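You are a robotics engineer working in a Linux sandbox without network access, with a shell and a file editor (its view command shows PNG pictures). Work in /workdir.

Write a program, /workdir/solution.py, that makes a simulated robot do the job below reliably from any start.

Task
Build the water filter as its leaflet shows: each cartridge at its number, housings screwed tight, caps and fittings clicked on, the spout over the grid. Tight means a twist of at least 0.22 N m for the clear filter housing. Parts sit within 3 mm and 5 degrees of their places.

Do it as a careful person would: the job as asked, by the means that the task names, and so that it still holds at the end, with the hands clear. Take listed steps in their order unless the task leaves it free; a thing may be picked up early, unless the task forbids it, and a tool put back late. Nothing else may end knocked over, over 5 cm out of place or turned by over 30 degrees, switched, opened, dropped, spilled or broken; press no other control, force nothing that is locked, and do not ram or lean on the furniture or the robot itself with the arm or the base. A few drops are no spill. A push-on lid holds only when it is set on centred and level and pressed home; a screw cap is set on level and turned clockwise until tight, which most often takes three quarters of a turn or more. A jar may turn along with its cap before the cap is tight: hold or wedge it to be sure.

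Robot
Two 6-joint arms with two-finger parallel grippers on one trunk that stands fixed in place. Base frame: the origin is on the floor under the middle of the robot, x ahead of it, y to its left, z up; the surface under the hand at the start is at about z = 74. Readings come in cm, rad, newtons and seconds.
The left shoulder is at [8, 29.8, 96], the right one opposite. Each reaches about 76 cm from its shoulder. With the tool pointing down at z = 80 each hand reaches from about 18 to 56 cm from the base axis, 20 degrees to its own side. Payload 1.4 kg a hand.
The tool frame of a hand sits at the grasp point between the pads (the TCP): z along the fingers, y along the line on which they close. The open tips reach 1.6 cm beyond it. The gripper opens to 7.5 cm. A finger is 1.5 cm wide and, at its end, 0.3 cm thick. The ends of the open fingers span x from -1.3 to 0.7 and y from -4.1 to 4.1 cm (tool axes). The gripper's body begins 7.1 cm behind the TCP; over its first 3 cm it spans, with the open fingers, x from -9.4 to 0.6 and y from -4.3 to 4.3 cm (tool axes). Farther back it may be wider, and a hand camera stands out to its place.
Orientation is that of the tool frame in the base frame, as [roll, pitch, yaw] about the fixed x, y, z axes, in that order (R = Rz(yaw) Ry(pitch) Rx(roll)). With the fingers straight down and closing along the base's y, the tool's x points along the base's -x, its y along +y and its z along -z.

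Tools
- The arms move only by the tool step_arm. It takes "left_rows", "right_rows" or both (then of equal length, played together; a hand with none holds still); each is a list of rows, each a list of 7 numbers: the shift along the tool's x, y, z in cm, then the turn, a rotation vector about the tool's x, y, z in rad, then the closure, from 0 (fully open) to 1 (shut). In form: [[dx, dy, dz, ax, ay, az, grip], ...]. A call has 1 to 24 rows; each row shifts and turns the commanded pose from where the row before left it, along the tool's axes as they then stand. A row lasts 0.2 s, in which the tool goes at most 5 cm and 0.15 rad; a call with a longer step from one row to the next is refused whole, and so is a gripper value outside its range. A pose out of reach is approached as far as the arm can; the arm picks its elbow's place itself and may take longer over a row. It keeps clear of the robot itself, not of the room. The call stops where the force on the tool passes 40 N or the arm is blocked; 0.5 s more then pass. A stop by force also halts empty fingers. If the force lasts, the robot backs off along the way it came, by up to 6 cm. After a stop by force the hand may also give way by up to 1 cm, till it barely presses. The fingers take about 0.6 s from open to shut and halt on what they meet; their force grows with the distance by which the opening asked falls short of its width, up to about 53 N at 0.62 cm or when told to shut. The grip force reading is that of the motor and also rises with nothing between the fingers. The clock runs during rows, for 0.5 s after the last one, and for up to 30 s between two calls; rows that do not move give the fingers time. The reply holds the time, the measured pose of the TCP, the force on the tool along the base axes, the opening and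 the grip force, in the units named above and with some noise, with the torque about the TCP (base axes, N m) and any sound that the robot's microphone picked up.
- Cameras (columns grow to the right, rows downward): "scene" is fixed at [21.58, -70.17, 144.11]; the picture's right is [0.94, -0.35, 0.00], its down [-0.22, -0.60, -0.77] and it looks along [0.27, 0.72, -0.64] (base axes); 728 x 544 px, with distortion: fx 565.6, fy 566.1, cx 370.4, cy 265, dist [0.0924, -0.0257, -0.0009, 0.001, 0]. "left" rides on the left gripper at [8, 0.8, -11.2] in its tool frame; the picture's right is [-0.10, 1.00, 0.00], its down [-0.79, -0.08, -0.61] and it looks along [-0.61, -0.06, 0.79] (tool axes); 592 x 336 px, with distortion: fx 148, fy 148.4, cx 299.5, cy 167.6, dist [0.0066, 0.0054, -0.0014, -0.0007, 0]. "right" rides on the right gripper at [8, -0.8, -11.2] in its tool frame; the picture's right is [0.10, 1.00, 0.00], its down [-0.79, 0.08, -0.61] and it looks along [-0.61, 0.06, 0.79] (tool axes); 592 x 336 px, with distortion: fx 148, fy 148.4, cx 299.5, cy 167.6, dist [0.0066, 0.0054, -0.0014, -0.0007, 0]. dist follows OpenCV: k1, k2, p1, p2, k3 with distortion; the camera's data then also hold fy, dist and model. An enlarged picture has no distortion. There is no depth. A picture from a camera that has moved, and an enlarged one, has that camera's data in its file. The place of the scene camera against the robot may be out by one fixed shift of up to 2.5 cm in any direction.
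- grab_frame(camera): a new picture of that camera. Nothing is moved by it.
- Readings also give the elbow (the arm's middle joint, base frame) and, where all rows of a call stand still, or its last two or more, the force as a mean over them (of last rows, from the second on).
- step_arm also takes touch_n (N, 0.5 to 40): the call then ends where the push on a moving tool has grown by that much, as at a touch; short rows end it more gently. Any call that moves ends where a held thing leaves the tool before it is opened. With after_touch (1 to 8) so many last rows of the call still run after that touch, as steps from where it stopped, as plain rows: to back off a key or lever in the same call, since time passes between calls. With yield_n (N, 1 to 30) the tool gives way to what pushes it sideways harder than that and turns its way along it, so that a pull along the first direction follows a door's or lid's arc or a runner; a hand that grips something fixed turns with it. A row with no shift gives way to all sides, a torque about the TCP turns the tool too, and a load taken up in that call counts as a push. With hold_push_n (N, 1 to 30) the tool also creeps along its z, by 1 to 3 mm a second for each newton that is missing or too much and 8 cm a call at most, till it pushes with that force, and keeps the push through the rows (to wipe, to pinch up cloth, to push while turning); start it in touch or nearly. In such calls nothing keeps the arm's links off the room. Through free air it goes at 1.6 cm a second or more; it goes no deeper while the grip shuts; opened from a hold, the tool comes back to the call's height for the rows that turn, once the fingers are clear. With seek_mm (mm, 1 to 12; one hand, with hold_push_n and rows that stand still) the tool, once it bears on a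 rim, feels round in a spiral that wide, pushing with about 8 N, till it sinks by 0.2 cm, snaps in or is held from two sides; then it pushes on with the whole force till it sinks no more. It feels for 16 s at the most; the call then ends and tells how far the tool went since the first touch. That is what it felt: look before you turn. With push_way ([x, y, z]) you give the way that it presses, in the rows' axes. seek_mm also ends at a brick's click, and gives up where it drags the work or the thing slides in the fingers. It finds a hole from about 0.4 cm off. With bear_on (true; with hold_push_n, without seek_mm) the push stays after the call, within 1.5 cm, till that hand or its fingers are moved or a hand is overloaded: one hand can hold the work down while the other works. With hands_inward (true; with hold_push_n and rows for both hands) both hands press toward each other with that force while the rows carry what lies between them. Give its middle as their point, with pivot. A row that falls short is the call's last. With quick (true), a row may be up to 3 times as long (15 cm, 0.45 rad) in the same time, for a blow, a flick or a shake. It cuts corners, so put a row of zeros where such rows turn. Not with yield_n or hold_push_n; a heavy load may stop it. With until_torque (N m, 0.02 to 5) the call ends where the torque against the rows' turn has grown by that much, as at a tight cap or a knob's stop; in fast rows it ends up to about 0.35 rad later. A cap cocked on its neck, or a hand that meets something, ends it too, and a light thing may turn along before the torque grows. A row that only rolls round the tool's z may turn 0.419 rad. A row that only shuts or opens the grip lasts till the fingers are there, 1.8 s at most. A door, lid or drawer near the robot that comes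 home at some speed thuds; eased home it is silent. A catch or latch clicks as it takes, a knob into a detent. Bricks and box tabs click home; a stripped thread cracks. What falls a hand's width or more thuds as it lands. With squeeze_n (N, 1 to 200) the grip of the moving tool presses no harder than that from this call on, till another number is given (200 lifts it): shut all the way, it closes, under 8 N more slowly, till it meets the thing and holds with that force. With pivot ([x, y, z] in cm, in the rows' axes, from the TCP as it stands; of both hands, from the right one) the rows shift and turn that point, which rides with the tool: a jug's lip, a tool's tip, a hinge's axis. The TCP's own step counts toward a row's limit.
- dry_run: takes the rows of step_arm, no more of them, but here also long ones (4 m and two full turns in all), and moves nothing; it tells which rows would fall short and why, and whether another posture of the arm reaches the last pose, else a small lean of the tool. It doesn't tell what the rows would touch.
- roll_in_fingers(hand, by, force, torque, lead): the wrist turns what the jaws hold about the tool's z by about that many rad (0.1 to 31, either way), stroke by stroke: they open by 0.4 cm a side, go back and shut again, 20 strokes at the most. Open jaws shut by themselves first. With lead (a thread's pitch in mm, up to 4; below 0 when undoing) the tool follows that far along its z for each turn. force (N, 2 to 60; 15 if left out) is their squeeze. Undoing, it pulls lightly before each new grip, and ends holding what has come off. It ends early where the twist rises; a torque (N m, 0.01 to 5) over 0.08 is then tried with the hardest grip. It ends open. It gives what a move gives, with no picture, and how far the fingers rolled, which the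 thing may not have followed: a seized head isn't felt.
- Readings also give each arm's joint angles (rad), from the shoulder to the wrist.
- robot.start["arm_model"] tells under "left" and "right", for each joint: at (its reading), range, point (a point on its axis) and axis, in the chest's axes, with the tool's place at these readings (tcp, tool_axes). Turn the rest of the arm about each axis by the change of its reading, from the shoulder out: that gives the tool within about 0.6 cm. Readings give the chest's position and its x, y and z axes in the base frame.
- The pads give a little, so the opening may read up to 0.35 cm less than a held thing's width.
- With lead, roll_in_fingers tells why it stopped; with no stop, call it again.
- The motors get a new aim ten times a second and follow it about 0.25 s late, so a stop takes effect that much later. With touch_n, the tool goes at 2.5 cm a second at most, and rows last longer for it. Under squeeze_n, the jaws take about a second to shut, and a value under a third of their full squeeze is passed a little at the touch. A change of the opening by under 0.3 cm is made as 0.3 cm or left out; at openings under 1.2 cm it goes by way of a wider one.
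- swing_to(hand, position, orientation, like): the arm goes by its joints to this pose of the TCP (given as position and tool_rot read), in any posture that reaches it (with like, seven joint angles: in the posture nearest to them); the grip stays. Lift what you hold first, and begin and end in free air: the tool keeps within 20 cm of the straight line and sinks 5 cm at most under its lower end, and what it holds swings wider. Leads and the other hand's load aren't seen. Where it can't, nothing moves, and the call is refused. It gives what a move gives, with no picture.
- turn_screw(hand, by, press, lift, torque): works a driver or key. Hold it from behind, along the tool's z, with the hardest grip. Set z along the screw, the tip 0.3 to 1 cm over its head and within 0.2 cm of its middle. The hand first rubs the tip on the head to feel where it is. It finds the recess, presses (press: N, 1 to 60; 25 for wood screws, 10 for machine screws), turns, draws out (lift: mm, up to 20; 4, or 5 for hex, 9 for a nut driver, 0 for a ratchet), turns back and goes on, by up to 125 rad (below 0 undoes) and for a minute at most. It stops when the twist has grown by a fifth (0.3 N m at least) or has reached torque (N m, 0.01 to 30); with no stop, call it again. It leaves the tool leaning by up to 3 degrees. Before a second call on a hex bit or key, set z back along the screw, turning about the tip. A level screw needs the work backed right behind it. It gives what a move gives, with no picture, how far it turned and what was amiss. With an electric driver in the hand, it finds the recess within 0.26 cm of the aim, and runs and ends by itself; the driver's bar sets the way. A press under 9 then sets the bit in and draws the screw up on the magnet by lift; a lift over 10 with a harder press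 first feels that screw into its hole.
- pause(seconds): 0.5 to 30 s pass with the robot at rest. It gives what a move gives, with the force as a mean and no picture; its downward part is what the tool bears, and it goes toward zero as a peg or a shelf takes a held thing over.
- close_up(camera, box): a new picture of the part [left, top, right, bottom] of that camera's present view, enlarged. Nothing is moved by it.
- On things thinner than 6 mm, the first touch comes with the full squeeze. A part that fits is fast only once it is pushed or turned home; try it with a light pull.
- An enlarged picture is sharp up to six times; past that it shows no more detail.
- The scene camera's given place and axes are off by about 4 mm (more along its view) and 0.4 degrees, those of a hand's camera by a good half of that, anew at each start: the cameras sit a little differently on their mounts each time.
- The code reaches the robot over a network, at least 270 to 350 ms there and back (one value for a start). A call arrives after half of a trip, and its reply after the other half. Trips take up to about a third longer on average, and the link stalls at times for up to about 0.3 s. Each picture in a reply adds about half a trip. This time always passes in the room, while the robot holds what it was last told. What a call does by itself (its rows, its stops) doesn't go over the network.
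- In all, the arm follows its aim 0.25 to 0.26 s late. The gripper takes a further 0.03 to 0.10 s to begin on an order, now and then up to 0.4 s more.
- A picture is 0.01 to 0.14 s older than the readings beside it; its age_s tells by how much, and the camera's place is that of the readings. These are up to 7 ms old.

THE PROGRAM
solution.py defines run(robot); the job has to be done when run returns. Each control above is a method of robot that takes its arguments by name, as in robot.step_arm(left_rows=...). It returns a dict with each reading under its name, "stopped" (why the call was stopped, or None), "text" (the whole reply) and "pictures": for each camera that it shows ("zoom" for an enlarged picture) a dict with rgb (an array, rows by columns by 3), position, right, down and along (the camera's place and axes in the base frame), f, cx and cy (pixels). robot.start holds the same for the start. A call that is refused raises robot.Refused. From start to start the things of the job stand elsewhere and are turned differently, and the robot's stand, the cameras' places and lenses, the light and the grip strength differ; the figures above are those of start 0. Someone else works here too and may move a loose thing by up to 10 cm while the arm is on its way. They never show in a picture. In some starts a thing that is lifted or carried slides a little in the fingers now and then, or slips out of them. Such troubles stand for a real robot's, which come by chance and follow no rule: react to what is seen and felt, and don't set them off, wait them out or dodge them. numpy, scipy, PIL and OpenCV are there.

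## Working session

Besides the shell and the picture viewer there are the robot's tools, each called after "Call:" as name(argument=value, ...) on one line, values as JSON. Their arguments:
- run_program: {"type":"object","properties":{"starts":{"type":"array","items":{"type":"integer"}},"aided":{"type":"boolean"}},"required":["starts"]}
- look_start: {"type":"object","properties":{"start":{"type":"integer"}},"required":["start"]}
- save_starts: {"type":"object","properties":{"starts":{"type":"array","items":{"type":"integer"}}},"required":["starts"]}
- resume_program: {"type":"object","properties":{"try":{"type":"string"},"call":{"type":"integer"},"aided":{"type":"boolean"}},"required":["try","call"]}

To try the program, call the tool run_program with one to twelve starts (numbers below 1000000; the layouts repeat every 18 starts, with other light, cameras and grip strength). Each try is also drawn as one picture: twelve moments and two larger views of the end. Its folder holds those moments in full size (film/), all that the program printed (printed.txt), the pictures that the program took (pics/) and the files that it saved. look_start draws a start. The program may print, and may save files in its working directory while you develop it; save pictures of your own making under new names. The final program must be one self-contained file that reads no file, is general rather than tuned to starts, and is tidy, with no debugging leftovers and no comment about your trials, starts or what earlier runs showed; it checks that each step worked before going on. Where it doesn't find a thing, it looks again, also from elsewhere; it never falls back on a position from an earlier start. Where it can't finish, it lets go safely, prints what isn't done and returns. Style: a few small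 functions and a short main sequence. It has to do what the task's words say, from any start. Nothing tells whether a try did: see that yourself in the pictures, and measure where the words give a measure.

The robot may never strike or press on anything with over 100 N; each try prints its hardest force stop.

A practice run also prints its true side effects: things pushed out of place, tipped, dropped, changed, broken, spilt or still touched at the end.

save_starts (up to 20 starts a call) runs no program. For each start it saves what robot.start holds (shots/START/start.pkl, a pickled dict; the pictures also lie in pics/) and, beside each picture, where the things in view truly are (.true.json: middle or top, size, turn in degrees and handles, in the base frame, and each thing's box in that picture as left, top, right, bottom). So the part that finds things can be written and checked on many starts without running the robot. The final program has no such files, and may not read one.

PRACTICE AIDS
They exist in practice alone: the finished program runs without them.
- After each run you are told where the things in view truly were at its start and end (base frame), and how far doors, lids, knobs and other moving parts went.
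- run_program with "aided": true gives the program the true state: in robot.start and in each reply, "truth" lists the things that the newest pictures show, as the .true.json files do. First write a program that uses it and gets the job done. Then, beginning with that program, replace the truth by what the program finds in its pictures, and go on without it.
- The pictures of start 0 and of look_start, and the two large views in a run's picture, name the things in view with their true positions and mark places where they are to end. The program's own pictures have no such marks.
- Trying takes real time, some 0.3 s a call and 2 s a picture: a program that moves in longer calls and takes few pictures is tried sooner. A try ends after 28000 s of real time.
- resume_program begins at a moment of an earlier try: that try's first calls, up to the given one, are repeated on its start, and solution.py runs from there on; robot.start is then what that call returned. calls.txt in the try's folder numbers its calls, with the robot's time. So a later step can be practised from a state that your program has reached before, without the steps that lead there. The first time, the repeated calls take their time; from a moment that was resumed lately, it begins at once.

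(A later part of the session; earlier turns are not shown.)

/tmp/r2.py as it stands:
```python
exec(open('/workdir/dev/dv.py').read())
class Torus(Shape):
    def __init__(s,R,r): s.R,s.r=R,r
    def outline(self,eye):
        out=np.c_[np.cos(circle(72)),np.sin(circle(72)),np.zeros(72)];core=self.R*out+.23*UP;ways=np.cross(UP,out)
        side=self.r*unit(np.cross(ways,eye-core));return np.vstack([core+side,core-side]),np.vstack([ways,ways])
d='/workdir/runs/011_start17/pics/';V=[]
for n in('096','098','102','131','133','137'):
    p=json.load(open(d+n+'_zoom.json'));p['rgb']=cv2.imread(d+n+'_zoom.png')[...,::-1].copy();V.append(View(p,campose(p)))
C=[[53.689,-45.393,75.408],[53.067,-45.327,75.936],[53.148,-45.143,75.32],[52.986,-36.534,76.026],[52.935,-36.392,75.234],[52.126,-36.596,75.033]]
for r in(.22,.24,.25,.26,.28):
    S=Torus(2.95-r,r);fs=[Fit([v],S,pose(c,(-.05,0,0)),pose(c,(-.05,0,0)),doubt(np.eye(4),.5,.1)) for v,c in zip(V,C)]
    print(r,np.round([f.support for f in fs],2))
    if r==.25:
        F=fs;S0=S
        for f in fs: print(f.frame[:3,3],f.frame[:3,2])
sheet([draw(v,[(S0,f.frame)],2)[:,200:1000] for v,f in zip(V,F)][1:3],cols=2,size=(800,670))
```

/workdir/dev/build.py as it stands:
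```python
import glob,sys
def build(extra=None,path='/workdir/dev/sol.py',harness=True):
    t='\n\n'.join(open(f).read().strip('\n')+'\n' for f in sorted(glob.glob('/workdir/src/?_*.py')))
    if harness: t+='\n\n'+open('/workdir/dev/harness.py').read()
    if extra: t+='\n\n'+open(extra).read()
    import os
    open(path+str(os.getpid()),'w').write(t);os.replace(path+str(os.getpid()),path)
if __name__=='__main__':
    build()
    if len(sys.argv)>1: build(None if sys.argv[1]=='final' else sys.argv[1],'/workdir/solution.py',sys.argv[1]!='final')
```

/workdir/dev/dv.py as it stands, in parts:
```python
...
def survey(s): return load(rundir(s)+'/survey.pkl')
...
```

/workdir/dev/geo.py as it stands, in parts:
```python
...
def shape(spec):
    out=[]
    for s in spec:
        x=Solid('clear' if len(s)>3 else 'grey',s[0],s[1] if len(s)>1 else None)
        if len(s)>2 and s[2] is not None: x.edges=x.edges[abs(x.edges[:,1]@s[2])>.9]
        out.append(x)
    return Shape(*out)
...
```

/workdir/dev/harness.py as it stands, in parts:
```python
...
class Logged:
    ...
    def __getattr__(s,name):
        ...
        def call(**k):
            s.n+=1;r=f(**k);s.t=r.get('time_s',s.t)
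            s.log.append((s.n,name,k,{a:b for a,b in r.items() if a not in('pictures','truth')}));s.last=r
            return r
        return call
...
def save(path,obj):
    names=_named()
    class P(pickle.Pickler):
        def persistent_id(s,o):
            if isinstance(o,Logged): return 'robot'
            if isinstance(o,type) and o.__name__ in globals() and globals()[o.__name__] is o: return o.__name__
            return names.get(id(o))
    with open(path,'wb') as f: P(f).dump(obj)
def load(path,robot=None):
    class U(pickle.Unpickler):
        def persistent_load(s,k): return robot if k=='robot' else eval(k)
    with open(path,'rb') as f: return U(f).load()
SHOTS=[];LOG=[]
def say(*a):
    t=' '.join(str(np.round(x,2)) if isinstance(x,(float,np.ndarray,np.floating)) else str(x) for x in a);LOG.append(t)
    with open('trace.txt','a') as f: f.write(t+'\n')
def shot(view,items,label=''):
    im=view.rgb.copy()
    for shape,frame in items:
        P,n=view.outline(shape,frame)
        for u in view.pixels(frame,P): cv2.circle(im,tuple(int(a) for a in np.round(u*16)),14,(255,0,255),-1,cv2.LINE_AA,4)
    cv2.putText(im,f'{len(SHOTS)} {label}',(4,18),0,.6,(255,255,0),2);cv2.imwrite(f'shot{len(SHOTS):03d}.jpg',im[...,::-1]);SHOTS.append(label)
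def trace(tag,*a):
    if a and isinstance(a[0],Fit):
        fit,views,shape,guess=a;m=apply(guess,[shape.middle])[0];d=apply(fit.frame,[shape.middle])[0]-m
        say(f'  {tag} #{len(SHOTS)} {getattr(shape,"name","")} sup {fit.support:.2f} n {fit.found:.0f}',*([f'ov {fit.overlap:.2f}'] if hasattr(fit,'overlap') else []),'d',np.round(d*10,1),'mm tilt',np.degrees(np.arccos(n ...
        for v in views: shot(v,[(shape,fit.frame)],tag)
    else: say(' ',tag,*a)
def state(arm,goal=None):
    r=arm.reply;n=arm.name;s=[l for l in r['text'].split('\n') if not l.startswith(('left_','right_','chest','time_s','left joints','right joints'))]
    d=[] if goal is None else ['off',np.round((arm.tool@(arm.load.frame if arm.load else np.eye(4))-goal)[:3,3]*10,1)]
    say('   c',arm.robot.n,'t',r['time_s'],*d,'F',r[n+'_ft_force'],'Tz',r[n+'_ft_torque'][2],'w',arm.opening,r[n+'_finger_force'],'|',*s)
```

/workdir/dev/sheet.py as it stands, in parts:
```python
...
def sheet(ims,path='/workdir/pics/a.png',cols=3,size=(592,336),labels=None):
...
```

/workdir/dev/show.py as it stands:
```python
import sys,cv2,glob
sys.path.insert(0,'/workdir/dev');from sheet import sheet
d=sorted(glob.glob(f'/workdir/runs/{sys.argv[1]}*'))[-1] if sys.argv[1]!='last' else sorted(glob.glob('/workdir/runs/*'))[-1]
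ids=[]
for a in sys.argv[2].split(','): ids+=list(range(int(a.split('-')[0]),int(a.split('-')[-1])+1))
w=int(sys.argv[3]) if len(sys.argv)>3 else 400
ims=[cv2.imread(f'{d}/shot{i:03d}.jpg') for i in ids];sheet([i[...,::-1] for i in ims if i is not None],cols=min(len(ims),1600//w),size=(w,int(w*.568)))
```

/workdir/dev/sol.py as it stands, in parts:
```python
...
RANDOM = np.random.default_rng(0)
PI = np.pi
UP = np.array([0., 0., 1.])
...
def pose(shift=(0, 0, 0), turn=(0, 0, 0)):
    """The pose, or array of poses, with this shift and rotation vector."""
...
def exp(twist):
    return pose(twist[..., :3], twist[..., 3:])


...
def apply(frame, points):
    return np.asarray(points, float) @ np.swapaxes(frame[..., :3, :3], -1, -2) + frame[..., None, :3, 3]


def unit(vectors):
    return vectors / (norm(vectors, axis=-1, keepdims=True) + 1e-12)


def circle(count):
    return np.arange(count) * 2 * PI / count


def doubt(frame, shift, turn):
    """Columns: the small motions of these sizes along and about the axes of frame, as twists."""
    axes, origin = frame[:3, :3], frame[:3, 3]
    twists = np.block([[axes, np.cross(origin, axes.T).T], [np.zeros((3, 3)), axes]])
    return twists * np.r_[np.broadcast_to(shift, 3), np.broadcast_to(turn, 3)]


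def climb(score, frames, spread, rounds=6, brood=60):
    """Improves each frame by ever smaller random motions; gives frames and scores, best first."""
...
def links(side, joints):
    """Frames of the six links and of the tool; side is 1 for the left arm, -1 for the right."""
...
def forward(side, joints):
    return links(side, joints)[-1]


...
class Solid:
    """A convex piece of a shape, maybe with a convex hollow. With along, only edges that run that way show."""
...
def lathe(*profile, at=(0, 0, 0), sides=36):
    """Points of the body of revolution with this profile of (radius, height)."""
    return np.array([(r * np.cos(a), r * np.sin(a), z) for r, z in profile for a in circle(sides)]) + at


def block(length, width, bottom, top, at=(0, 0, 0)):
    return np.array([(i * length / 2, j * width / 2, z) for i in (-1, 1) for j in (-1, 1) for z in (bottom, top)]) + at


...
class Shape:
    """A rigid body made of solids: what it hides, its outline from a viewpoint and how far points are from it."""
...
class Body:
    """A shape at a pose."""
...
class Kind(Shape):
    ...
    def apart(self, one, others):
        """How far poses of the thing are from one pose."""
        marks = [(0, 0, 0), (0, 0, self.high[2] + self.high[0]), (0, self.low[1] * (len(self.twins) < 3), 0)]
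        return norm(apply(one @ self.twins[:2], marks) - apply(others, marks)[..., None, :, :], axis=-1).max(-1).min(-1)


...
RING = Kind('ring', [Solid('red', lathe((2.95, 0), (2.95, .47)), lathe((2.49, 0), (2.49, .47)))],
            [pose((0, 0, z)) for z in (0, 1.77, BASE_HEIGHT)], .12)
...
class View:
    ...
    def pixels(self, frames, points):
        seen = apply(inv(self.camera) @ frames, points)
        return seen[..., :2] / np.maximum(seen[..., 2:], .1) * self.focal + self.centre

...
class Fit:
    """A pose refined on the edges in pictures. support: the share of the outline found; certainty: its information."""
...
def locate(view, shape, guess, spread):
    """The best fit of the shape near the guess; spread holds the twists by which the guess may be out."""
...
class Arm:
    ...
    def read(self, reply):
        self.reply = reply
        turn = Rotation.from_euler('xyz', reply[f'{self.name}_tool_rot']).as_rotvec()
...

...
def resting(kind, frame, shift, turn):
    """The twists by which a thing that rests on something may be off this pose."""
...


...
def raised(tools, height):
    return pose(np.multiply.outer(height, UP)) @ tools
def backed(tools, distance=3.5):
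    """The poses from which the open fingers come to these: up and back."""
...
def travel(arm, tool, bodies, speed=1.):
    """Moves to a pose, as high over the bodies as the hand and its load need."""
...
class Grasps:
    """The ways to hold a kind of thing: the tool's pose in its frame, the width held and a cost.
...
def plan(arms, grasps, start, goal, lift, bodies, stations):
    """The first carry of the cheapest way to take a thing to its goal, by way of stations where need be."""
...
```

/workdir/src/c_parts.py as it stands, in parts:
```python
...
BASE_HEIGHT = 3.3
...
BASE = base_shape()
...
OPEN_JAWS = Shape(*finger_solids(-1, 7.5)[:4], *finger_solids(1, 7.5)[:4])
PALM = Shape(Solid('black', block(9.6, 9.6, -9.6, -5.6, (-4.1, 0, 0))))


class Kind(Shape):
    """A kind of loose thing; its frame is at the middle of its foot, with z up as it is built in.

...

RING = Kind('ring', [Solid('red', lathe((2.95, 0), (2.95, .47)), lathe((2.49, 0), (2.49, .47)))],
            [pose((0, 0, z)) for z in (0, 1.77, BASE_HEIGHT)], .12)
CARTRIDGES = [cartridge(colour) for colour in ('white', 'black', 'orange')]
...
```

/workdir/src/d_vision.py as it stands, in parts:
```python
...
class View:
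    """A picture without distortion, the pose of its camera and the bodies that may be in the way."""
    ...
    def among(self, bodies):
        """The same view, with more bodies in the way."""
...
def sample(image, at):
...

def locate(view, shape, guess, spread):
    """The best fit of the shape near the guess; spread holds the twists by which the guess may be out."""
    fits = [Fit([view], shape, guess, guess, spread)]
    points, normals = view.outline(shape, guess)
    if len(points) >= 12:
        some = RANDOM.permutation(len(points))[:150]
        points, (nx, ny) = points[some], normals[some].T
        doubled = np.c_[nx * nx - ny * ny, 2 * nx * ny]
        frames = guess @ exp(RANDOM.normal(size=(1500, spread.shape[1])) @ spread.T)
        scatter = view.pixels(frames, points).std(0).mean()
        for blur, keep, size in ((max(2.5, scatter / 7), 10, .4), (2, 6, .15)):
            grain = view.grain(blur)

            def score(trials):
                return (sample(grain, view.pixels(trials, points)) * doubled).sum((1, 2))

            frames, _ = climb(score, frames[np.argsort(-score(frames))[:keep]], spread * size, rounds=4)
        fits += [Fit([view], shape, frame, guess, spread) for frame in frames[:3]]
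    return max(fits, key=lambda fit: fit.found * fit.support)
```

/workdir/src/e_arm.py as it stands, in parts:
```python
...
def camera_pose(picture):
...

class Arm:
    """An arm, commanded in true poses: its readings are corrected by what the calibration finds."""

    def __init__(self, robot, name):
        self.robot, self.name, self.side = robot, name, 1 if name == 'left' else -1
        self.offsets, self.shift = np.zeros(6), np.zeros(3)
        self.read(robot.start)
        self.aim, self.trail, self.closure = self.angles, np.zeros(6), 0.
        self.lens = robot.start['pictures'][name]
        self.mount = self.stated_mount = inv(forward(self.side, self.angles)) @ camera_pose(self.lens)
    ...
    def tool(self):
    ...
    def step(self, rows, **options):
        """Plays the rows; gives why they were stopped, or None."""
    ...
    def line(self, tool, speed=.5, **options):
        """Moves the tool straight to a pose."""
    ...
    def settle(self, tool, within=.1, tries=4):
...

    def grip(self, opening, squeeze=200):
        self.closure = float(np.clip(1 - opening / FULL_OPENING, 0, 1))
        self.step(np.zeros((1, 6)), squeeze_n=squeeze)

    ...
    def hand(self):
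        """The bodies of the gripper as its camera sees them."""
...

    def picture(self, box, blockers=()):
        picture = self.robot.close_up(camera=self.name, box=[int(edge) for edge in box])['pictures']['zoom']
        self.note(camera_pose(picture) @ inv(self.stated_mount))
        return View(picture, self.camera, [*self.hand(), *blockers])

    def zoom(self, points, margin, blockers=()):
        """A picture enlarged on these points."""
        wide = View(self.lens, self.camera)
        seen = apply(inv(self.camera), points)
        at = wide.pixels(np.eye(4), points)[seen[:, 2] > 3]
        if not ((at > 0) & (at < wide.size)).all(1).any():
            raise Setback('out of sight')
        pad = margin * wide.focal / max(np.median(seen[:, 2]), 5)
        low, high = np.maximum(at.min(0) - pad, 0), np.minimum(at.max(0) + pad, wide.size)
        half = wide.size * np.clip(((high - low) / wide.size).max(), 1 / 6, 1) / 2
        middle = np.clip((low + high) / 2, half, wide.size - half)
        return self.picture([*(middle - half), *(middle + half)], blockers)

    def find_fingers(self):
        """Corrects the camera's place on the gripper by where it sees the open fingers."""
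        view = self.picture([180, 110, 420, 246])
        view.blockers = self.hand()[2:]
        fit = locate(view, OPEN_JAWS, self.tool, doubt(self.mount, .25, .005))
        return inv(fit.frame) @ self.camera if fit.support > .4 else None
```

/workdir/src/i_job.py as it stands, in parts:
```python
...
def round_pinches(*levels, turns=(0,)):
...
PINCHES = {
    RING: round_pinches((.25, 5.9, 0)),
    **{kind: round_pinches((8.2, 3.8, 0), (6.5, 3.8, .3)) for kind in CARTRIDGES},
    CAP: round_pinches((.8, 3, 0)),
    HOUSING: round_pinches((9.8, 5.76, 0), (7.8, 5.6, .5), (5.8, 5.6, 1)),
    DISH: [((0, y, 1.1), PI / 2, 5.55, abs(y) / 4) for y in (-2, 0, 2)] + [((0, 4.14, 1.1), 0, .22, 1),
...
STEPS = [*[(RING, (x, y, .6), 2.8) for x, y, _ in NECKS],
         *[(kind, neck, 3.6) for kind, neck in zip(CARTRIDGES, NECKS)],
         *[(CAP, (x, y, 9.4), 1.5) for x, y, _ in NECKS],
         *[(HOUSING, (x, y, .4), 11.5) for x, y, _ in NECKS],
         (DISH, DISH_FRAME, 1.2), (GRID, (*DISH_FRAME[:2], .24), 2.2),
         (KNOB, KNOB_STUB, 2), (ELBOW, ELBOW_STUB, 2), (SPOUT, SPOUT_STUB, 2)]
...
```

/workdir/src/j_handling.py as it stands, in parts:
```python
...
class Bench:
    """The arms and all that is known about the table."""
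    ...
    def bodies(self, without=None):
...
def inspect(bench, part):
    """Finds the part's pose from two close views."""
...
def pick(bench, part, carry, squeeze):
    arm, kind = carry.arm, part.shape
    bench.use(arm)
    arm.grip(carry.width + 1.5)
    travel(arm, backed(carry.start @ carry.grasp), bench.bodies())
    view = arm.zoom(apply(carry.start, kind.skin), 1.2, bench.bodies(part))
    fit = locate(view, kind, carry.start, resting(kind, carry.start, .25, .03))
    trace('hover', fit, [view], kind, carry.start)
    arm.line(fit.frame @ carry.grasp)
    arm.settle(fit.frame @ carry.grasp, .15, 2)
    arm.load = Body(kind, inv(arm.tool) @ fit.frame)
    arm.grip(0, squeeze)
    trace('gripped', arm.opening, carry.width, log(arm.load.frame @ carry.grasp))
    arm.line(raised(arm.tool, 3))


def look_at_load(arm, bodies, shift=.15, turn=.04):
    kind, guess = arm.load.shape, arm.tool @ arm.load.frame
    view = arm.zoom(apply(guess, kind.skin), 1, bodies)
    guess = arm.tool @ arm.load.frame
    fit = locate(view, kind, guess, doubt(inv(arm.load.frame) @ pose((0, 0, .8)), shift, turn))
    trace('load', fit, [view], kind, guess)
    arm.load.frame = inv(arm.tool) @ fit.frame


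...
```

View /workdir/pics/a.png

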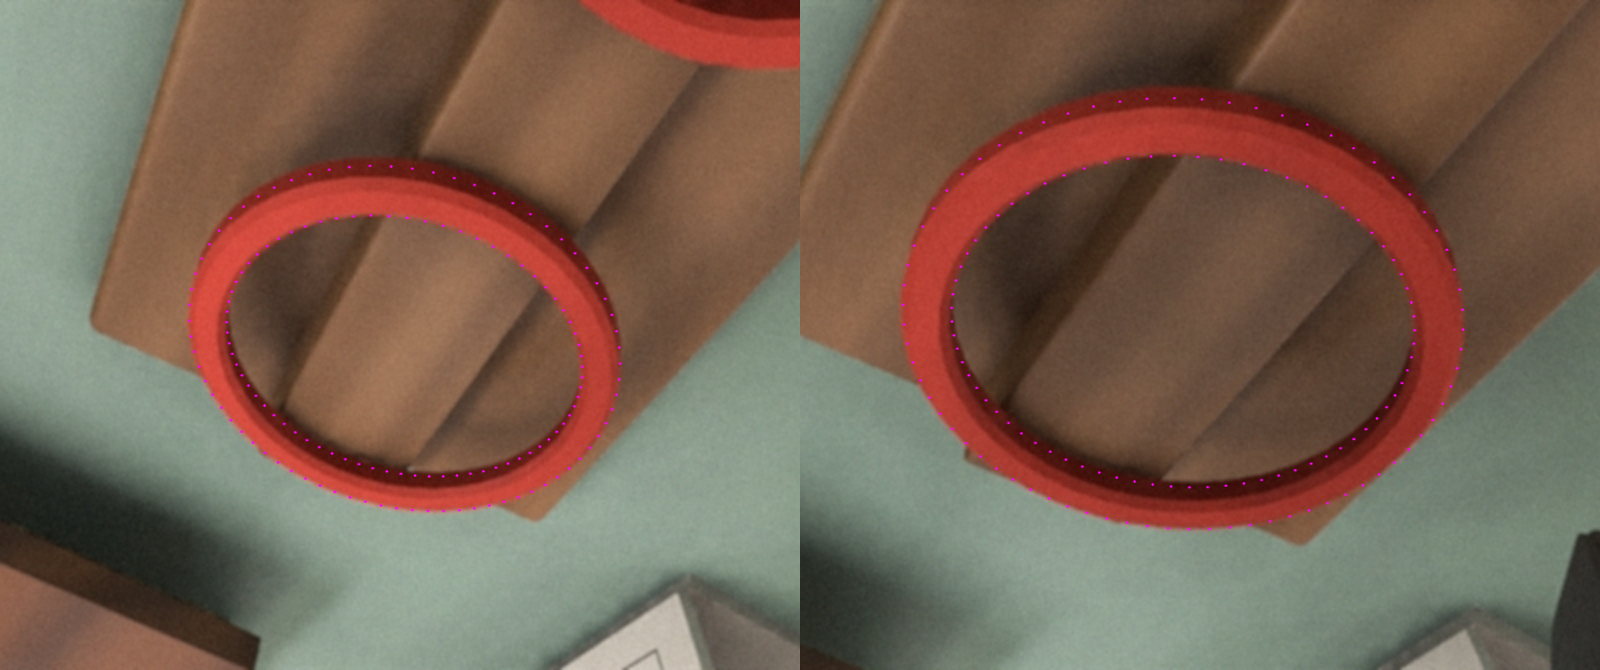

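```bash
cd /workdir; cat > /tmp/r3.py <<'E'
exec(open('/tmp/r2.py').read().split('for r in(.22')[0])
class Ring(Shape):
    def __init__(s,prof,creases=()): s.prof=np.array(prof);s.creases=creases
    def outline(self,eye):
        out=np.c_[np.cos(circle(72)),np.sin(circle(72)),np.zeros(72)];ways=np.cross(UP,out)
        P=self.prof[:,0,None,None]*out+self.prof[:,1,None,None]*UP
        side=(unit(P-eye)*np.cross(ways,eye-P[0])).sum(2);i=np.arange(72)
        return np.vstack([P[side.argmax(0),i],P[side.argmin(0),i]]),np.vstack([ways,ways])
def prof(x):
    i,h,c,ch,b=x;o=2.95
    return [(o-b,0),(o,b),(o,h-ch),(o-c,h),(i+c,h),(i,h-ch),(i,b),(i+b,0)]
from scipy.optimize import minimize
S=Torus(2.67,.28);F=[Fit([v],S,pose(c,(-.05,0,0)),pose(c,(-.05,0,0)),doubt(np.eye(4),.5,.1)).frame for v,c in zip(V,C)]
def f(x): return -np.mean([Fit([v],Ring(prof(x)),g,g,doubt(np.eye(4),.5,.1),(4,3)).support for v,g in zip(V,F)])
for x0 in([2.5,.5,.1,.1,.02],[2.5,.5,.15,.2,.1]):
    r=minimize(f,x0,method='Nelder-Mead',options=dict(maxfev=120,initial_simplex=np.vstack([x0,x0+.04*np.eye(5)])));print(r.x,r.fun)
fs=[Fit([v],Ring(prof(r.x)),g,g,doubt(np.eye(4),.5,.1),(4,3)) for v,g in zip(V,F)]
for g in fs: print(g.frame[:3,3],g.frame[:3,2],g.support)
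# cross-section strips
ims=[]
for v,g in list(zip(V,fs))[1:3]:
    im=cv2.resize(v.rgb,None,fx=5,fy=5,interpolation=cv2.INTER_CUBIC);im=np.clip(im*1.4,0,255).astype(np.uint8)
    for k,(a,z) in enumerate(prof(r.x)):
        for u in v.pixels(g.frame,lathe((a,z),sides=24)): cv2.putText(im,str(k),tuple(int(t) for t in (u+.5)*5+(-3,3)),0,.3,(0,255,255))
    c=(v.pixels(g.frame,[(0,0,0)])[0]*5).astype(int);ims+=[im[max(c[1]-620,0):c[1]-200,c[0]-400:c[0]+400],im[c[1]+180:c[1]+600,c[0]-400:c[0]+400]]
sheet(ims,cols=2,size=(800,420))
E
python /tmp/r3.py
```

```text
[2.445 0.45  0.188 0.128 0.03 ] -0.9269939950515106
[2.442 0.421 0.237 0.214 0.208] -0.8470350964044773
[ 53.535 -45.343  75.736] [0.008 0.063 0.998] 0.9752997109715184
[ 52.959 -45.053  76.193] [-0.002  0.104  0.995] 0.6939987366839557
[ 53.023 -44.95   75.561] [-0.007  0.093  0.996] 0.690328204016955
[ 52.832 -36.355  76.386] [-0.026  0.058  0.998] 0.8149684538852114
[ 52.831 -36.483  75.552] [-0.012  0.052  0.999] 0.9277388719337236
[ 52.062 -36.53   75.284] [0.01  0.055 0.998] 0.9798766009354998
```

View /workdir/pics/a.png

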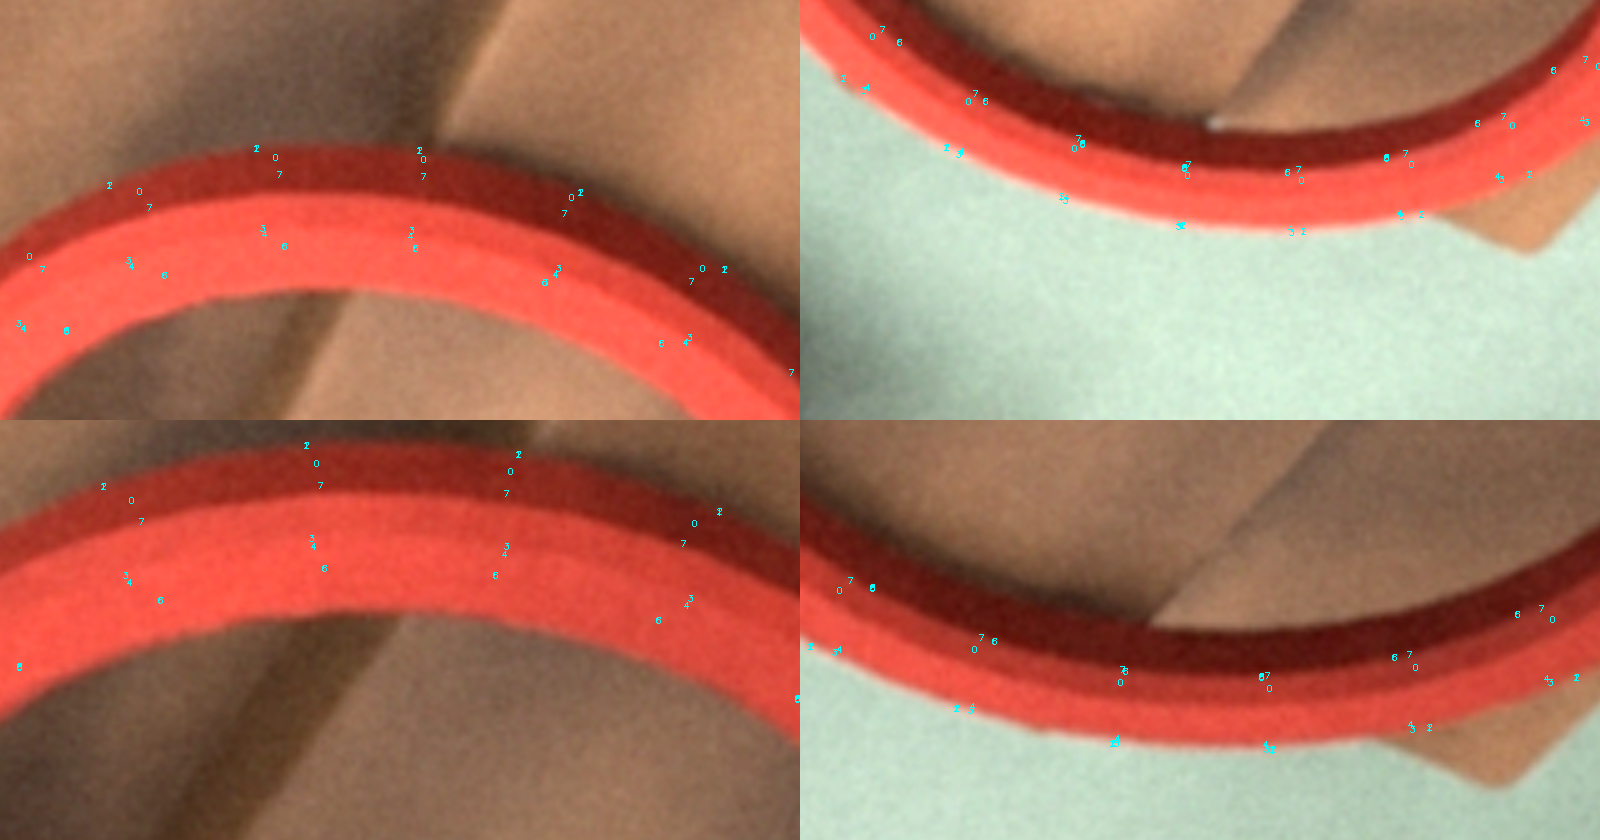

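```bash
cd /workdir; cat > /tmp/r4.py <<'E'
exec(open('/tmp/r2.py').read().split('for r in(.22')[0])
from scipy.optimize import minimize
def ring(x):
    i,h1,h,c=x
    return Shape(Solid('red',lathe((2.95,0),(2.95,h1)),lathe((i,0),(i,h1))),Solid('red',lathe((2.95,h1),(2.95-c,h)),lathe((i,h1),(i+c,h))))
S=Torus(2.67,.28);F=[Fit([v],S,pose(c,(-.05,0,0)),pose(c,(-.05,0,0)),doubt(np.eye(4),.5,.1)).frame for v,c in zip(V,C)]
def f(x):
    S=ring(x);return -np.mean([Fit([v],S,g,g,doubt(np.eye(4),.5,.1),(4,3)).support for v,g in zip(V,F)])
x0=[2.45,.3,.45,.15];print(f(x0))
r=minimize(f,x0,method='Nelder-Mead',options=dict(maxfev=100,initial_simplex=np.vstack([x0,x0+.03*np.eye(4)])));print(r.x,r.fun)
S=ring(r.x)
for v,g in zip(V,F):
    a=Fit([v],S,g,g,doubt(np.eye(4),.5,.1),(4,3));e=[]
    for k in range(6):
        sp=resting(RING,a.frame,.25,.03);q=a.frame@exp(sp@RANDOM.normal(size=6)*.7);b=locate(v,S,q,sp);e.append(RING.apart(a.frame,b.frame[None])[0])
    print(a.frame[:3,3],a.frame[:3,2],round(a.support,2),np.round(e,2))
E
python /tmp/r4.py
```

```text
-0.7909202608764234
[2.439 0.278 0.398 0.092] -0.9102578785531764
[ 53.491 -45.337  75.729] [0.008 0.062 0.998] 0.9 [0.   0.   0.   0.01 0.   0.  ]
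[ 52.99  -45.126  76.166] [0.019 0.056 0.998] 0.92 [0. 0. 0. 0. 0. 0.]
[ 53.061 -45.002  75.537] [0.02  0.055 0.998] 0.92 [0.   0.   0.   0.01 0.   0.  ]
[ 52.833 -36.339  76.386] [-0.002  0.052  0.999] 0.91 [0.   0.   0.01 0.   0.   0.  ]
[ 52.81  -36.507  75.545] [-0.012  0.051  0.999] 0.88 [0. 0. 0. 0. 0. 0.]
[ 52.037 -36.515  75.268] [0.01  0.055 0.998] 0.94 [0. 0. 0. 0. 0. 0.]
```

```bash
cd /workdir
python - <<'E'
import re
def sub(f,a,b):
    t=open(f).read();assert a in t,(f,a);open(f,'w').write(t.replace(a,b))
sub('src/c_parts.py',"""RING = Kind('ring', [Solid('red', lathe((2.95, 0), (2.95, .47)), lathe((2.49, 0), (2.49, .47)))],
            [pose((0, 0, z)) for z in (0, 1.77, BASE_HEIGHT)], .12)""","""RING = Kind('ring', [Solid('red', lathe((2.95, .1), (2.95, .39)), lathe((2.44, .1), (2.44, .39))),
                     Solid('red', lathe((2.95, .39), (2.85, .5)), lathe((2.44, .39), (2.54, .5)))],
            [pose((0, 0, z)) for z in (0, 1.8, BASE_HEIGHT)], .12)""")
t=open('src/d_vision.py').read()
t=t[:t.index('def locate(')]+'''def locate(views, shape, guess, spread):
    """The best fit of the shape near the guess; spread holds the twists by which the guess may be out."""
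    fits = [Fit(views, shape, guess, guess, spread)]
    frames, marks = guess @ exp(RANDOM.normal(size=(1500, spread.shape[1])) @ spread.T), []
    for view in views:
        points, normals = view.outline(shape, guess)
        if len(points) >= 12:
            some = RANDOM.permutation(len(points))[:150]
            nx, ny = normals[some].T
            scatter = view.pixels(frames, points[some]).std(0).mean()
            marks.append((view, points[some], np.c_[nx * nx - ny * ny, 2 * nx * ny], scatter))
    if marks:
        for coarseness, keep, size in ((1 / 7, 10, .4), (0, 6, .15)):
            grains = [view.grain(max(2, scatter * coarseness)) for view, _, _, scatter in marks]

            def score(trials):
                return sum((sample(grain, view.pixels(trials, points)) * doubled).sum((1, 2))
                           for grain, (view, points, doubled, _) in zip(grains, marks))

            frames, _ = climb(score, frames[np.argsort(-score(frames))[:keep]], spread * size, rounds=4)
        fits += [Fit(views, shape, frame, guess, spread) for frame in frames[:3]]
    return max(fits, key=lambda fit: fit.found * fit.support)
'''
open('src/d_vision.py','w').write(t)
for f in('src/e_arm.py','src/g_calibration.py'):
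    t=open(f).read();t=re.sub(r'locate\((view|close),',r'locate([\1],',t);open(f,'w').write(t)
t=open('src/e_arm.py').read()
z=t[t.index('    def zoom('):t.index('    def find_fingers')]
t=t.replace(z,'')
t=t.replace('class Arm:\n','''class Camera:
    """lens holds the data of the camera's whole picture, and camera its pose."""

    def close_up(self, box):
        return self.robot.close_up(camera=self.name, box=[int(edge) for edge in box])['pictures']['zoom']

'''+z+'''
class SceneCamera(Camera):
    """The fixed camera; the arms may be in its way."""

    def __init__(self, robot, arms):
        self.robot, self.name, self.arms = robot, 'scene', arms
        self.lens = robot.start['pictures']['scene']
        self.camera = camera_pose(self.lens)

    def picture(self, box, blockers=()):
        robot = [body for arm in self.arms for body in (*arm.hand(), *arm.limbs())]
        return View(self.close_up(box), self.camera, [*robot, *blockers])


class Arm(Camera):
''')
t=t.replace("""        picture = self.robot.close_up(camera=self.name, box=[int(edge) for edge in box])['pictures']['zoom']
""","""        picture = self.close_up(box)
""")
t=t.replace('''    def picture(self, box, blockers=()):
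        picture = self.close_up''','''    def limbs(self):
        frames = pose(self.shift) @ np.array(links(self.side, self.joints))
        return [Body(shape, frames[link]) for link, shape in LIMBS.items()]

    def picture(self, box, blockers=()):
        picture = self.close_up''')
t=t.replace('''    def grip(self, opening''','''    def press(self, force, rows=3, **options):
        """Pushes straight down with this force; tells whether something clicked."""
        down = -forward(self.side, self.angles)[2, :3]
        self.step(np.zeros((rows, 6)), hold_push_n=force, push_way=down.tolist(), **options)
        self.aim, self.trail = self.angles, np.zeros(6)
        return 'click' in self.reply['text']

    def grip(self, opening''')
open('src/e_arm.py','w').write(t)
sub('src/c_parts.py',"""(-4.1, 0, 0))))
""","""(-4.1, 0, 0))))
LIMBS = {1: Shape(Solid('white', block(9, 9, -5, 31))), 2: Shape(Solid('white', block(34, 9, -4, 10, (12, 0, 0)))),
         3: Shape(Solid('black', block(14, 8, -4, 8, (4, 0, 0)))),
         6: Shape(Solid('black', block(7, 7, -17, -9, (-4.4, 0, 0))), Solid('black', block(12, 4, -14.5, -10.5, (5, 0, 0))))}
""")
sub('src/i_job.py',"RING: round_pinches((.25, 5.9, 0)),","RING: [((0, 2.7, .3), turn, .5, 0) for turn in (0, PI)],")
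t=open('src/j_handling.py').read()
t=t.replace("fit = locate(view, kind, carry.start","fit = locate([view], kind, carry.start").replace("    arm.line(fit.frame @ carry.grasp)\n","    arm.line(fit.frame @ carry.grasp, touch_n=18)\n")
t=t[:t.index('def look_at_load')]+'''def observe(bench, arm, part, spread):
    """Looks at the base and at a part near it with two cameras; both poses are then as the arm's own sees them."""
    outline, views = apply(part.frame, part.shape.skin), []
    around = apply(bench.base.frame, BASE.points)
    around = around[norm(around - part.frame[:3, 3], axis=1) < 12]
    others = bench.bodies(part)[2:]
    view = arm.zoom(around, .5, [part, *others])
    fit = locate([view], BASE, bench.base.frame, doubt(inv(bench.base.frame) @ arm.tool, .2, .008))
    trace('base', fit, [view], BASE, bench.base.frame)
    seen = fit.frame
    views.append(arm.zoom(outline, 1, [Body(BASE, seen), *others]))
    view = bench.scene.zoom(np.vstack([outline, around]), 0, others)
    fit = locate([view.among([part])], BASE, bench.base.frame, doubt(np.eye(4), (.2, .2, .03), (.001, .001, .01)))
    trace('scene', fit, [view], BASE, bench.base.frame)
    if fit.support > .4:
        view = view.among([Body(BASE, fit.frame)])
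        view.camera = seen @ inv(fit.frame) @ view.camera
        views.append(view)
    guess = arm.tool @ arm.load.frame if arm.load else seen @ inv(bench.base.frame) @ part.frame
    one = locate(views[:1], part.shape, guess, spread)
    fit = locate(views, part.shape, guess, spread)
    trace('part', fit, views, part.shape, guess)
    trace('foot: one', apply(inv(seen), one.frame[None, :3, 3])[0], (inv(seen) @ one.frame)[:2, 2], 'two', apply(inv(seen), fit.frame[None, :3, 3])[0], (inv(seen) @ fit.frame)[:2, 2], 'truth', truth_of(arm.robot, part))
    return seen, fit


def aim(bench, part, arm, goal):
    """Looks at the load, and brings it to a pose given in the base's frame; gives the base's pose."""
    part.frame = arm.tool @ arm.load.frame
    base, fit = observe(bench, arm, part, doubt(inv(arm.load.frame) @ pose((0, 0, .8)), .15, .04))
    arm.load.frame = inv(arm.tool) @ fit.frame
    arm.settle(base @ goal @ inv(arm.load.frame))
    return base


def release(arm, width):
    arm.grip(width + 1.2)
    arm.load = None
    arm.line(backed(arm.tool), touch_n=18)
'''
open('src/j_handling.py','w').write(t)
t=open('dev/harness.py').read()
t=t.replace("s.last=r\n","s.last=r;s.truth=r.get('truth') or getattr(s,'__dict__').get('truth')\n")
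t=t.replace("        for v in views: shot(v,[(shape,fit.frame)],tag)\n","""        if KEEP:
            vs=[]
            for v in views:
                w=View.__new__(View);w.__dict__={k:x for k,x in v.__dict__.items() if k not in('smooth','tints')};vs.append(w)
            save(f'fit{len(SHOTS):03d}.pkl',(tag,vs,shape,guess,fit.frame))
        for v in views: shot(v,[(shape,fit.frame)],tag)
""").replace("SHOTS=[];","KEEP=True;SHOTS=[];")
t+='''def truth_of(robot,part):
    T=[x for x in robot.__dict__.get('truth') or [] if all(w in x['name'] for w in part.shape.name.split())]
    if not T: return None
    x=min(T,key=lambda x:norm(x['centre']-part.middle));return x['centre'],x['tilt'],x['yaw']
def begin(robot,s):
    d=f'/workdir/runs/{"009" if s in (0,1,2,4,5,6,7,8) else "010"}_start{s}'
    robot=Logged(robot);S=load(d+'/survey.pkl',robot);robot.n=S['call']
    bench=Bench(S['arms'],S['base'],load(f'/workdir/dev/found{s}.pkl')[1:])
    sc=bench.scene=SceneCamera.__new__(SceneCamera);sc.robot,sc.name,sc.arms=robot,'scene',bench.arms
    sc.lens=pickle.load(open(f'/workdir/shots/{s}/start.pkl','rb'))['pictures']['scene'];sc.camera=camera_pose(sc.lens)
    b=bench.base.frame
    for shift in(1.5,.3):
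        v=sc.zoom(apply(b,BASE.points),2*shift+1,bench.things);f=locate([v],BASE,b,np.hstack([doubt(inv(b)@sc.camera,shift,.005)]));trace('scene cal',f,[v],BASE,b)
        sc.camera=b@inv(f.frame)@sc.camera
    return robot,bench
def resume(robot,d):
    robot=Logged(robot);bench,robot.n=load(f'/workdir/runs/{d}',robot);return robot,bench
'''
open('dev/harness.py','w').write(t)
E
cat > dev/x4.py <<'E'
def run(robot):
    robot,bench=begin(robot,17);b=bench.base.frame
    GR=Grasps(RING,PINCHES[RING],(1.2,));rings=[x for x in bench.things if x.shape is RING]
    for part,(kind,at,lift),tilt in zip(rings,STEPS,(0,.2,.12)):
        say('ring',tilt);inspect(bench,part)
        c=plan(bench.arms,GR,part.frame,b@pose((*at[:2],1.7)),2,bench.bodies(part),lambda:[]);arm=c.arm
        pick(bench,part,c,30);state(arm)
        end=inv(b)@c.end@pose((0,2.7,0),(tilt,0,0))@pose((0,-2.7,0))
        travel(arm,b@raised(end,2.8)@inv(arm.load.frame),bench.bodies(part),.8)
        off=pose((0,-tilt,0))
        aim(bench,part,arm,raised(end,1)@off);state(arm)
        bb=aim(bench,part,arm,raised(end,.2)@off);state(arm)
        if tilt: arm.line(bb@end@pose((0,.08,0))@inv(arm.load.frame));state(arm)
        part.frame=arm.tool@arm.load.frame;observe(bench,arm,part,doubt(np.eye(4),.2,.03))
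        release(arm,c.width);state(arm)
        part.frame=b@pose((*at[:2],0));observe(bench,arm,part,doubt(np.eye(4),.2,.03))
    save('state.pkl',(bench,robot.n));print(robot.n)
E
cd dev; python build.py x4.py; python -c "import sol"
```

```text
(no output)
```

Call:
resume_program(try="010_start17", call=72, aided=true)

```text
start 17: the program ran to its end; ended at 311 s after 100 calls; force stops 0; side effects: none; picture: runs/012_start17/film.png
truly, at the start (base frame, cm): red seal ring middle [51.3, -27.7, 76.0], turned -84.0 degrees; white filter cartridge middle [30.6, 12.8, 79.1], turned 62.0 degrees; red seal ring middle [52.3, -36.0, 76.0], turned -84.0 degrees; black filter cartridge middle [47.6, 29.2, 79.1], turned -127.0 degrees; red seal ring middle [53.2, -44.4, 76.0], turned -84.0 degrees; orange filter cartridge middle [45.0, 11.4, 79.1], turned -93.0 degrees; grey drip dish middle [24.6, -13.5, 74.8], turned -80.0 degrees; steel drip grid middle [35.1, -46.0, 75.1], turned -180.0 degrees; blue end cap middle [23.0, -2.9, 74.7], turned 43.0 degrees; clear filter housing middle [53.2, 10.8, 79.8], turned -97.0 degrees; blue end cap middle [21.1, 10.8, 74.7], turned 50.0 degrees; clear filter housing middle [62.7, 18.9, 79.8], turned -98.0 degrees; blue end cap middle [25.9, 25.3, 74.7], turned 37.0 degrees; clear filter housing middle [44.0, 18.8, 79.8], turned -67.0 degrees; curved spout middle [34.1, -38.9, 75.8], turned -113.0 degrees; black flow knob middle [26.6, -26.0, 75.2], turned 154.0 degrees
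truly, at the end (base frame, cm): red seal ring middle [47.6, -17.1, 78.5], turned -119.0 degrees; white filter cartridge middle [30.6, 12.8, 79.1], turned 62.0 degrees; red seal ring middle [47.5, -8.4, 77.6], turned 1.0 degrees; black filter cartridge middle [47.6, 29.2, 79.1], turned -127.0 degrees; red seal ring middle [47.4, 0.5, 77.6], turned 26.0 degrees; orange filter cartridge middle [45.0, 11.4, 79.1], turned -93.0 degrees; grey drip dish middle [24.6, -13.5, 74.8], turned -80.0 degrees; steel drip grid middle [35.1, -46.0, 75.1], turned -180.0 degrees; blue end cap middle [23.0, -2.9, 74.7], turned 43.0 degrees; clear filter housing middle [53.2, 10.8, 79.8], turned -97.0 degrees; blue end cap middle [21.1, 10.8, 74.7], turned 50.0 degrees; clear filter housing middle [62.7, 18.9, 79.8], turned -98.0 degrees; blue end cap middle [25.9, 25.3, 74.7], turned 37.0 degrees; clear filter housing middle [44.0, 18.8, 79.8], turned -67.0 degrees; curved spout middle [34.1, -38.9, 75.8], turned -113.0 degrees; black flow knob middle [26.6, -26.0, 75.2], turned 154.0 degrees
172
```

```bash
cd /workdir; cat runs/012_start17/trace.txt | cut -c1-220; python dev/show.py 012 0-19 400
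```

```text
  scene cal #0  sup 0.77 n 1082 d [-18.3   9.6  -1.1] mm tilt 0.6
  scene cal #1  sup 0.78 n 1098 d [-0.2  0.1  0.2] mm tilt 0.0
ring 0
  inspect #2 ring sup 0.56 n 478 ov 0.68 d [-0.4  0.4 -1. ] mm tilt 4.9
  hover #4 ring sup 0.92 n 382 d [-0.   0.4 -0.1] mm tilt 3.9
  gripped 0.48 0.5 [ 0.07 -0.09 -0.06  0.   -0.    0.  ]
   c 85 t 169.2 F [0.4, 0.2, -1.8] Tz -0.03 w 0.48 30.8 |
  base #5  sup 0.64 n 441 d [-1.2  1.5 -0.2] mm tilt 0.4
  scene #6  sup 0.65 n 500 d [-0.3  0.1  0.1] mm tilt 0.0
  part #7 ring sup 0.83 n 551 d [1.6 0.8 1.6] mm tilt 2.1
  foot: one [4.1  8.63 4.89] [ 0.   -0.03] two [4.1  8.63 4.89] [ 0.   -0.03] truth ([47.4, 0.3, 82.5], 2, 20.0)
   c 91 t 182.9 F [-4.7, -4.3, -0.9] Tz -0.01 w 0.48 30.6 |
  base #9  sup 0.67 n 536 d [-0.7  1.8 -0.1] mm tilt 0.3
  scene #10  sup 0.66 n 398 d [-0.2 -0.   0. ] mm tilt 0.0
  part #11 ring sup 0.85 n 560 d [ 0.1  0.  -0.1] mm tilt 0.1
  foot: one [4.23 8.68 2.74] [0. 0.] two [4.24 8.68 2.73] [-0.  0.] truth ([47.5, 0.4, 80.4], 0, 21.0)
   c 95 t 187.4 F [0.1, -1.1, 1.5] Tz 0.08 w 0.48 31.5 |
  base #13  sup 0.69 n 521 d [-1.4  2.2 -0.4] mm tilt 0.3
  scene #14  sup 0.65 n 376 d [-0.1  0.1 -0. ] mm tilt 0.0
  part #15 ring sup 0.85 n 551 d [ 0.3 -0.  -0.1] mm tilt 0.2
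  foot: one [4.25 8.67 1.92] [0.01 0.01] two [4.26 8.67 1.91] [0.01 0.  ] truth ([47.6, 0.4, 79.5], 1, 20.0)
   c 100 t 194.3 F [-0.4, -0.6, -0.9] Tz 0.04 w 1.68 0.1 |
  base #17  sup 0.65 n 602 d [-1.   2.2  1.4] mm tilt 0.4
  scene #18  sup 0.66 n 521 d [-0.1  0.  -0.1] mm tilt 0.0
  part #19 ring sup 0.83 n 404 d [-0.7 -0.4 -0. ] mm tilt 0.3
  foot: one [ 4.15  8.77 -0.03] [0. 0.] two [ 4.13  8.76 -0.  ] [0.01 0.  ] truth ([47.4, 0.5, 77.6], 0, 26.0)
ring 0.2
  inspect #21 ring sup 0.67 n 577 ov 0.69 d [-0.6 -1.4  0.4] mm tilt 3.9
  hover #23 ring sup 0.93 n 376 d [0.2 3.4 0.7] mm tilt 0.4
  gripped 0.46 0.5 [-0.12 -0.01 -0.05  0.   -0.01  0.  ]
   c 113 t 219.1 F [-0.1, 0.2, -2.2] Tz 0.04 w 0.46 30.9 |
  base #24  sup 0.67 n 732 d [-1.4  1.  -0.5] mm tilt 0.3
  scene #25  sup 0.67 n 619 d [-0.1  0.1 -0.1] mm tilt 0.1
  part #26 ring sup 0.79 n 498 d [ 0.1 -0.5  0.8] mm tilt 1.2
  foot: one [ 4.45 -0.01  3.91] [-0.05  0.17] two [ 4.43 -0.03  3.96] [-0.05  0.17] truth ([47.7, -8.3, 81.6], 10, 0.0)
   c 122 t 235.4 F [3.1, 1.6, -0.2] Tz 0.03 w 0.46 31.0 |
  base #28  sup 0.63 n 718 d [-0.   0.5  0.4] mm tilt 0.4
  scene #29  sup 0.69 n 531 d [-0.1  0.1 -0. ] mm tilt 0.1
  part #30 ring sup 0.75 n 466 d [ 0.1  0.1 -0.3] mm tilt 0.1
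  foot: one [3.92 0.1  1.87] [-0.05  0.2 ] two [3.91 0.1  1.88] [-0.05  0.2 ] truth ([47.3, -8.2, 79.5], 12, 1.0)
   c 128 t 242.4 F [-5.0, -1.8, 2.8] Tz 0.01 w 0.46 30.7 |
   c 129 t 243.7 F [-0.1, 2.5, 4.5] Tz -0.02 w 0.46 30.9 |
  base #32  sup 0.68 n 738 d [-0.1 -1.5 -0.4] mm tilt 0.3
  scene #33  sup 0.68 n 526 d [-0.1  0.1 -0. ] mm tilt 0.1
  part #34 ring sup 0.83 n 515 d [-0.2 -0.1  0.4] mm tilt 0.3
  foot: one [4.28 0.28 1.44] [-0.05  0.18] two [4.25 0.26 1.49] [-0.05  0.19] truth ([47.6, -8.0, 79.1], 11, 0.0)
   c 134 t 250.6 F [2.0, 0.9, -0.7] Tz 0.03 w 1.68 0.1 |
  base #36  sup 0.67 n 827 d [-1.5  1.3  1. ] mm tilt 0.4
  scene #37  sup 0.67 n 633 d [-0.1  0.1 -0.1] mm tilt 0.1
  part #38 ring sup 0.79 n 380 d [-0.4 -0.5  0.3] mm tilt 0.5
  foot: one [ 4.17 -0.05 -0.02] [0. 0.] two [ 4.16 -0.05  0.03] [ 0.   -0.01] truth ([47.5, -8.4, 77.6], 0, 1.0)
ring 0.12
  inspect #40 ring sup 0.81 n 711 ov 0.70 d [ 1.1  0.8 -0.1] mm tilt 5.2
  hover #42 ring sup 0.87 n 362 d [ 1.2  0.  -0.3] mm tilt 0.9
  gripped 0.48 0.5 [-0.07 -0.06  0.11  0.   -0.01 -0.01]
   c 148 t 279.7 F [1.5, -0.2, -1.2] Tz -0.01 w 0.48 30.7 |
  base #43  sup 0.65 n 637 d [-1.1  1.8 -1.3] mm tilt 0.4
  scene #44  sup 0.71 n 583 d [ 0.1 -0.1 -0.3] mm tilt 0.0
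  part #45 ring sup 0.76 n 390 d [-0.5  1.   3.6] mm tilt 2.7
  foot: one [ 4.25 -8.77  4.91] [ 0.02 -0.07] two [ 4.23 -8.77  4.93] [ 0.02 -0.06] truth ([47.5, -17.1, 82.5], 4, -120.0)
   c 156 t 292.1 F [0.0, -0.8, -2.3] Tz -0.01 w 0.48 30.4 |
  base #47  sup 0.67 n 607 d [-0.2  0.5  0.1] mm tilt 0.3
  scene #48  sup 0.71 n 530 d [ 0.1 -0.1 -0.3] mm tilt 0.1
  part #49 ring sup 0.83 n 429 d [-0.1 -0.1  0.1] mm tilt 0.6
  foot: one [ 4.19 -8.72  2.2 ] [ 0.06 -0.11] two [ 4.17 -8.73  2.24] [ 0.07 -0.12] truth ([47.5, -17.1, 79.9], 8, -119.0)
   c 163 t 300.6 F [-3.0, -1.4, 3.7] Tz -0.03 w 0.48 30.7 |
   c 164 t 301.8 F [3.5, 0.5, 11.9] Tz 0.03 w 0.48 31.3 |
  base #51  sup 0.66 n 591 d [-1.7  2.  -2.3] mm tilt 0.2
  scene #52  sup 0.71 n 525 d [ 0.1 -0.1 -0.3] mm tilt 0.0
  part #53 ring sup 0.85 n 426 d [ 0.1  0.1 -0.5] mm tilt 0.1
  foot: one [ 4.47 -8.91  1.7 ] [ 0.05 -0.11] two [ 4.47 -8.91  1.7 ] [ 0.05 -0.11] truth ([47.8, -17.2, 79.3], 7, -120.0)
   c 169 t 308.5 F [0.6, 0.9, -2.3] Tz 0.02 w 1.68 0.2 |
  base #55  sup 0.66 n 612 d [-0.2 -0.7  0.3] mm tilt 0.2
  scene #56  sup 0.69 n 557 d [ 0.2 -0.2 -0.3] mm tilt 0.0
  part #57 ring sup 0.39 n 128 d [1.6 0.4 2.1] mm tilt 6.4
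  foot: one [ 4.51 -8.71 -0.07] [ 0.06 -0.04] two [ 4.33 -8.74  0.21] [ 0.1  -0.05] truth ([47.6, -17.1, 78.5], 17, -119.0)
```

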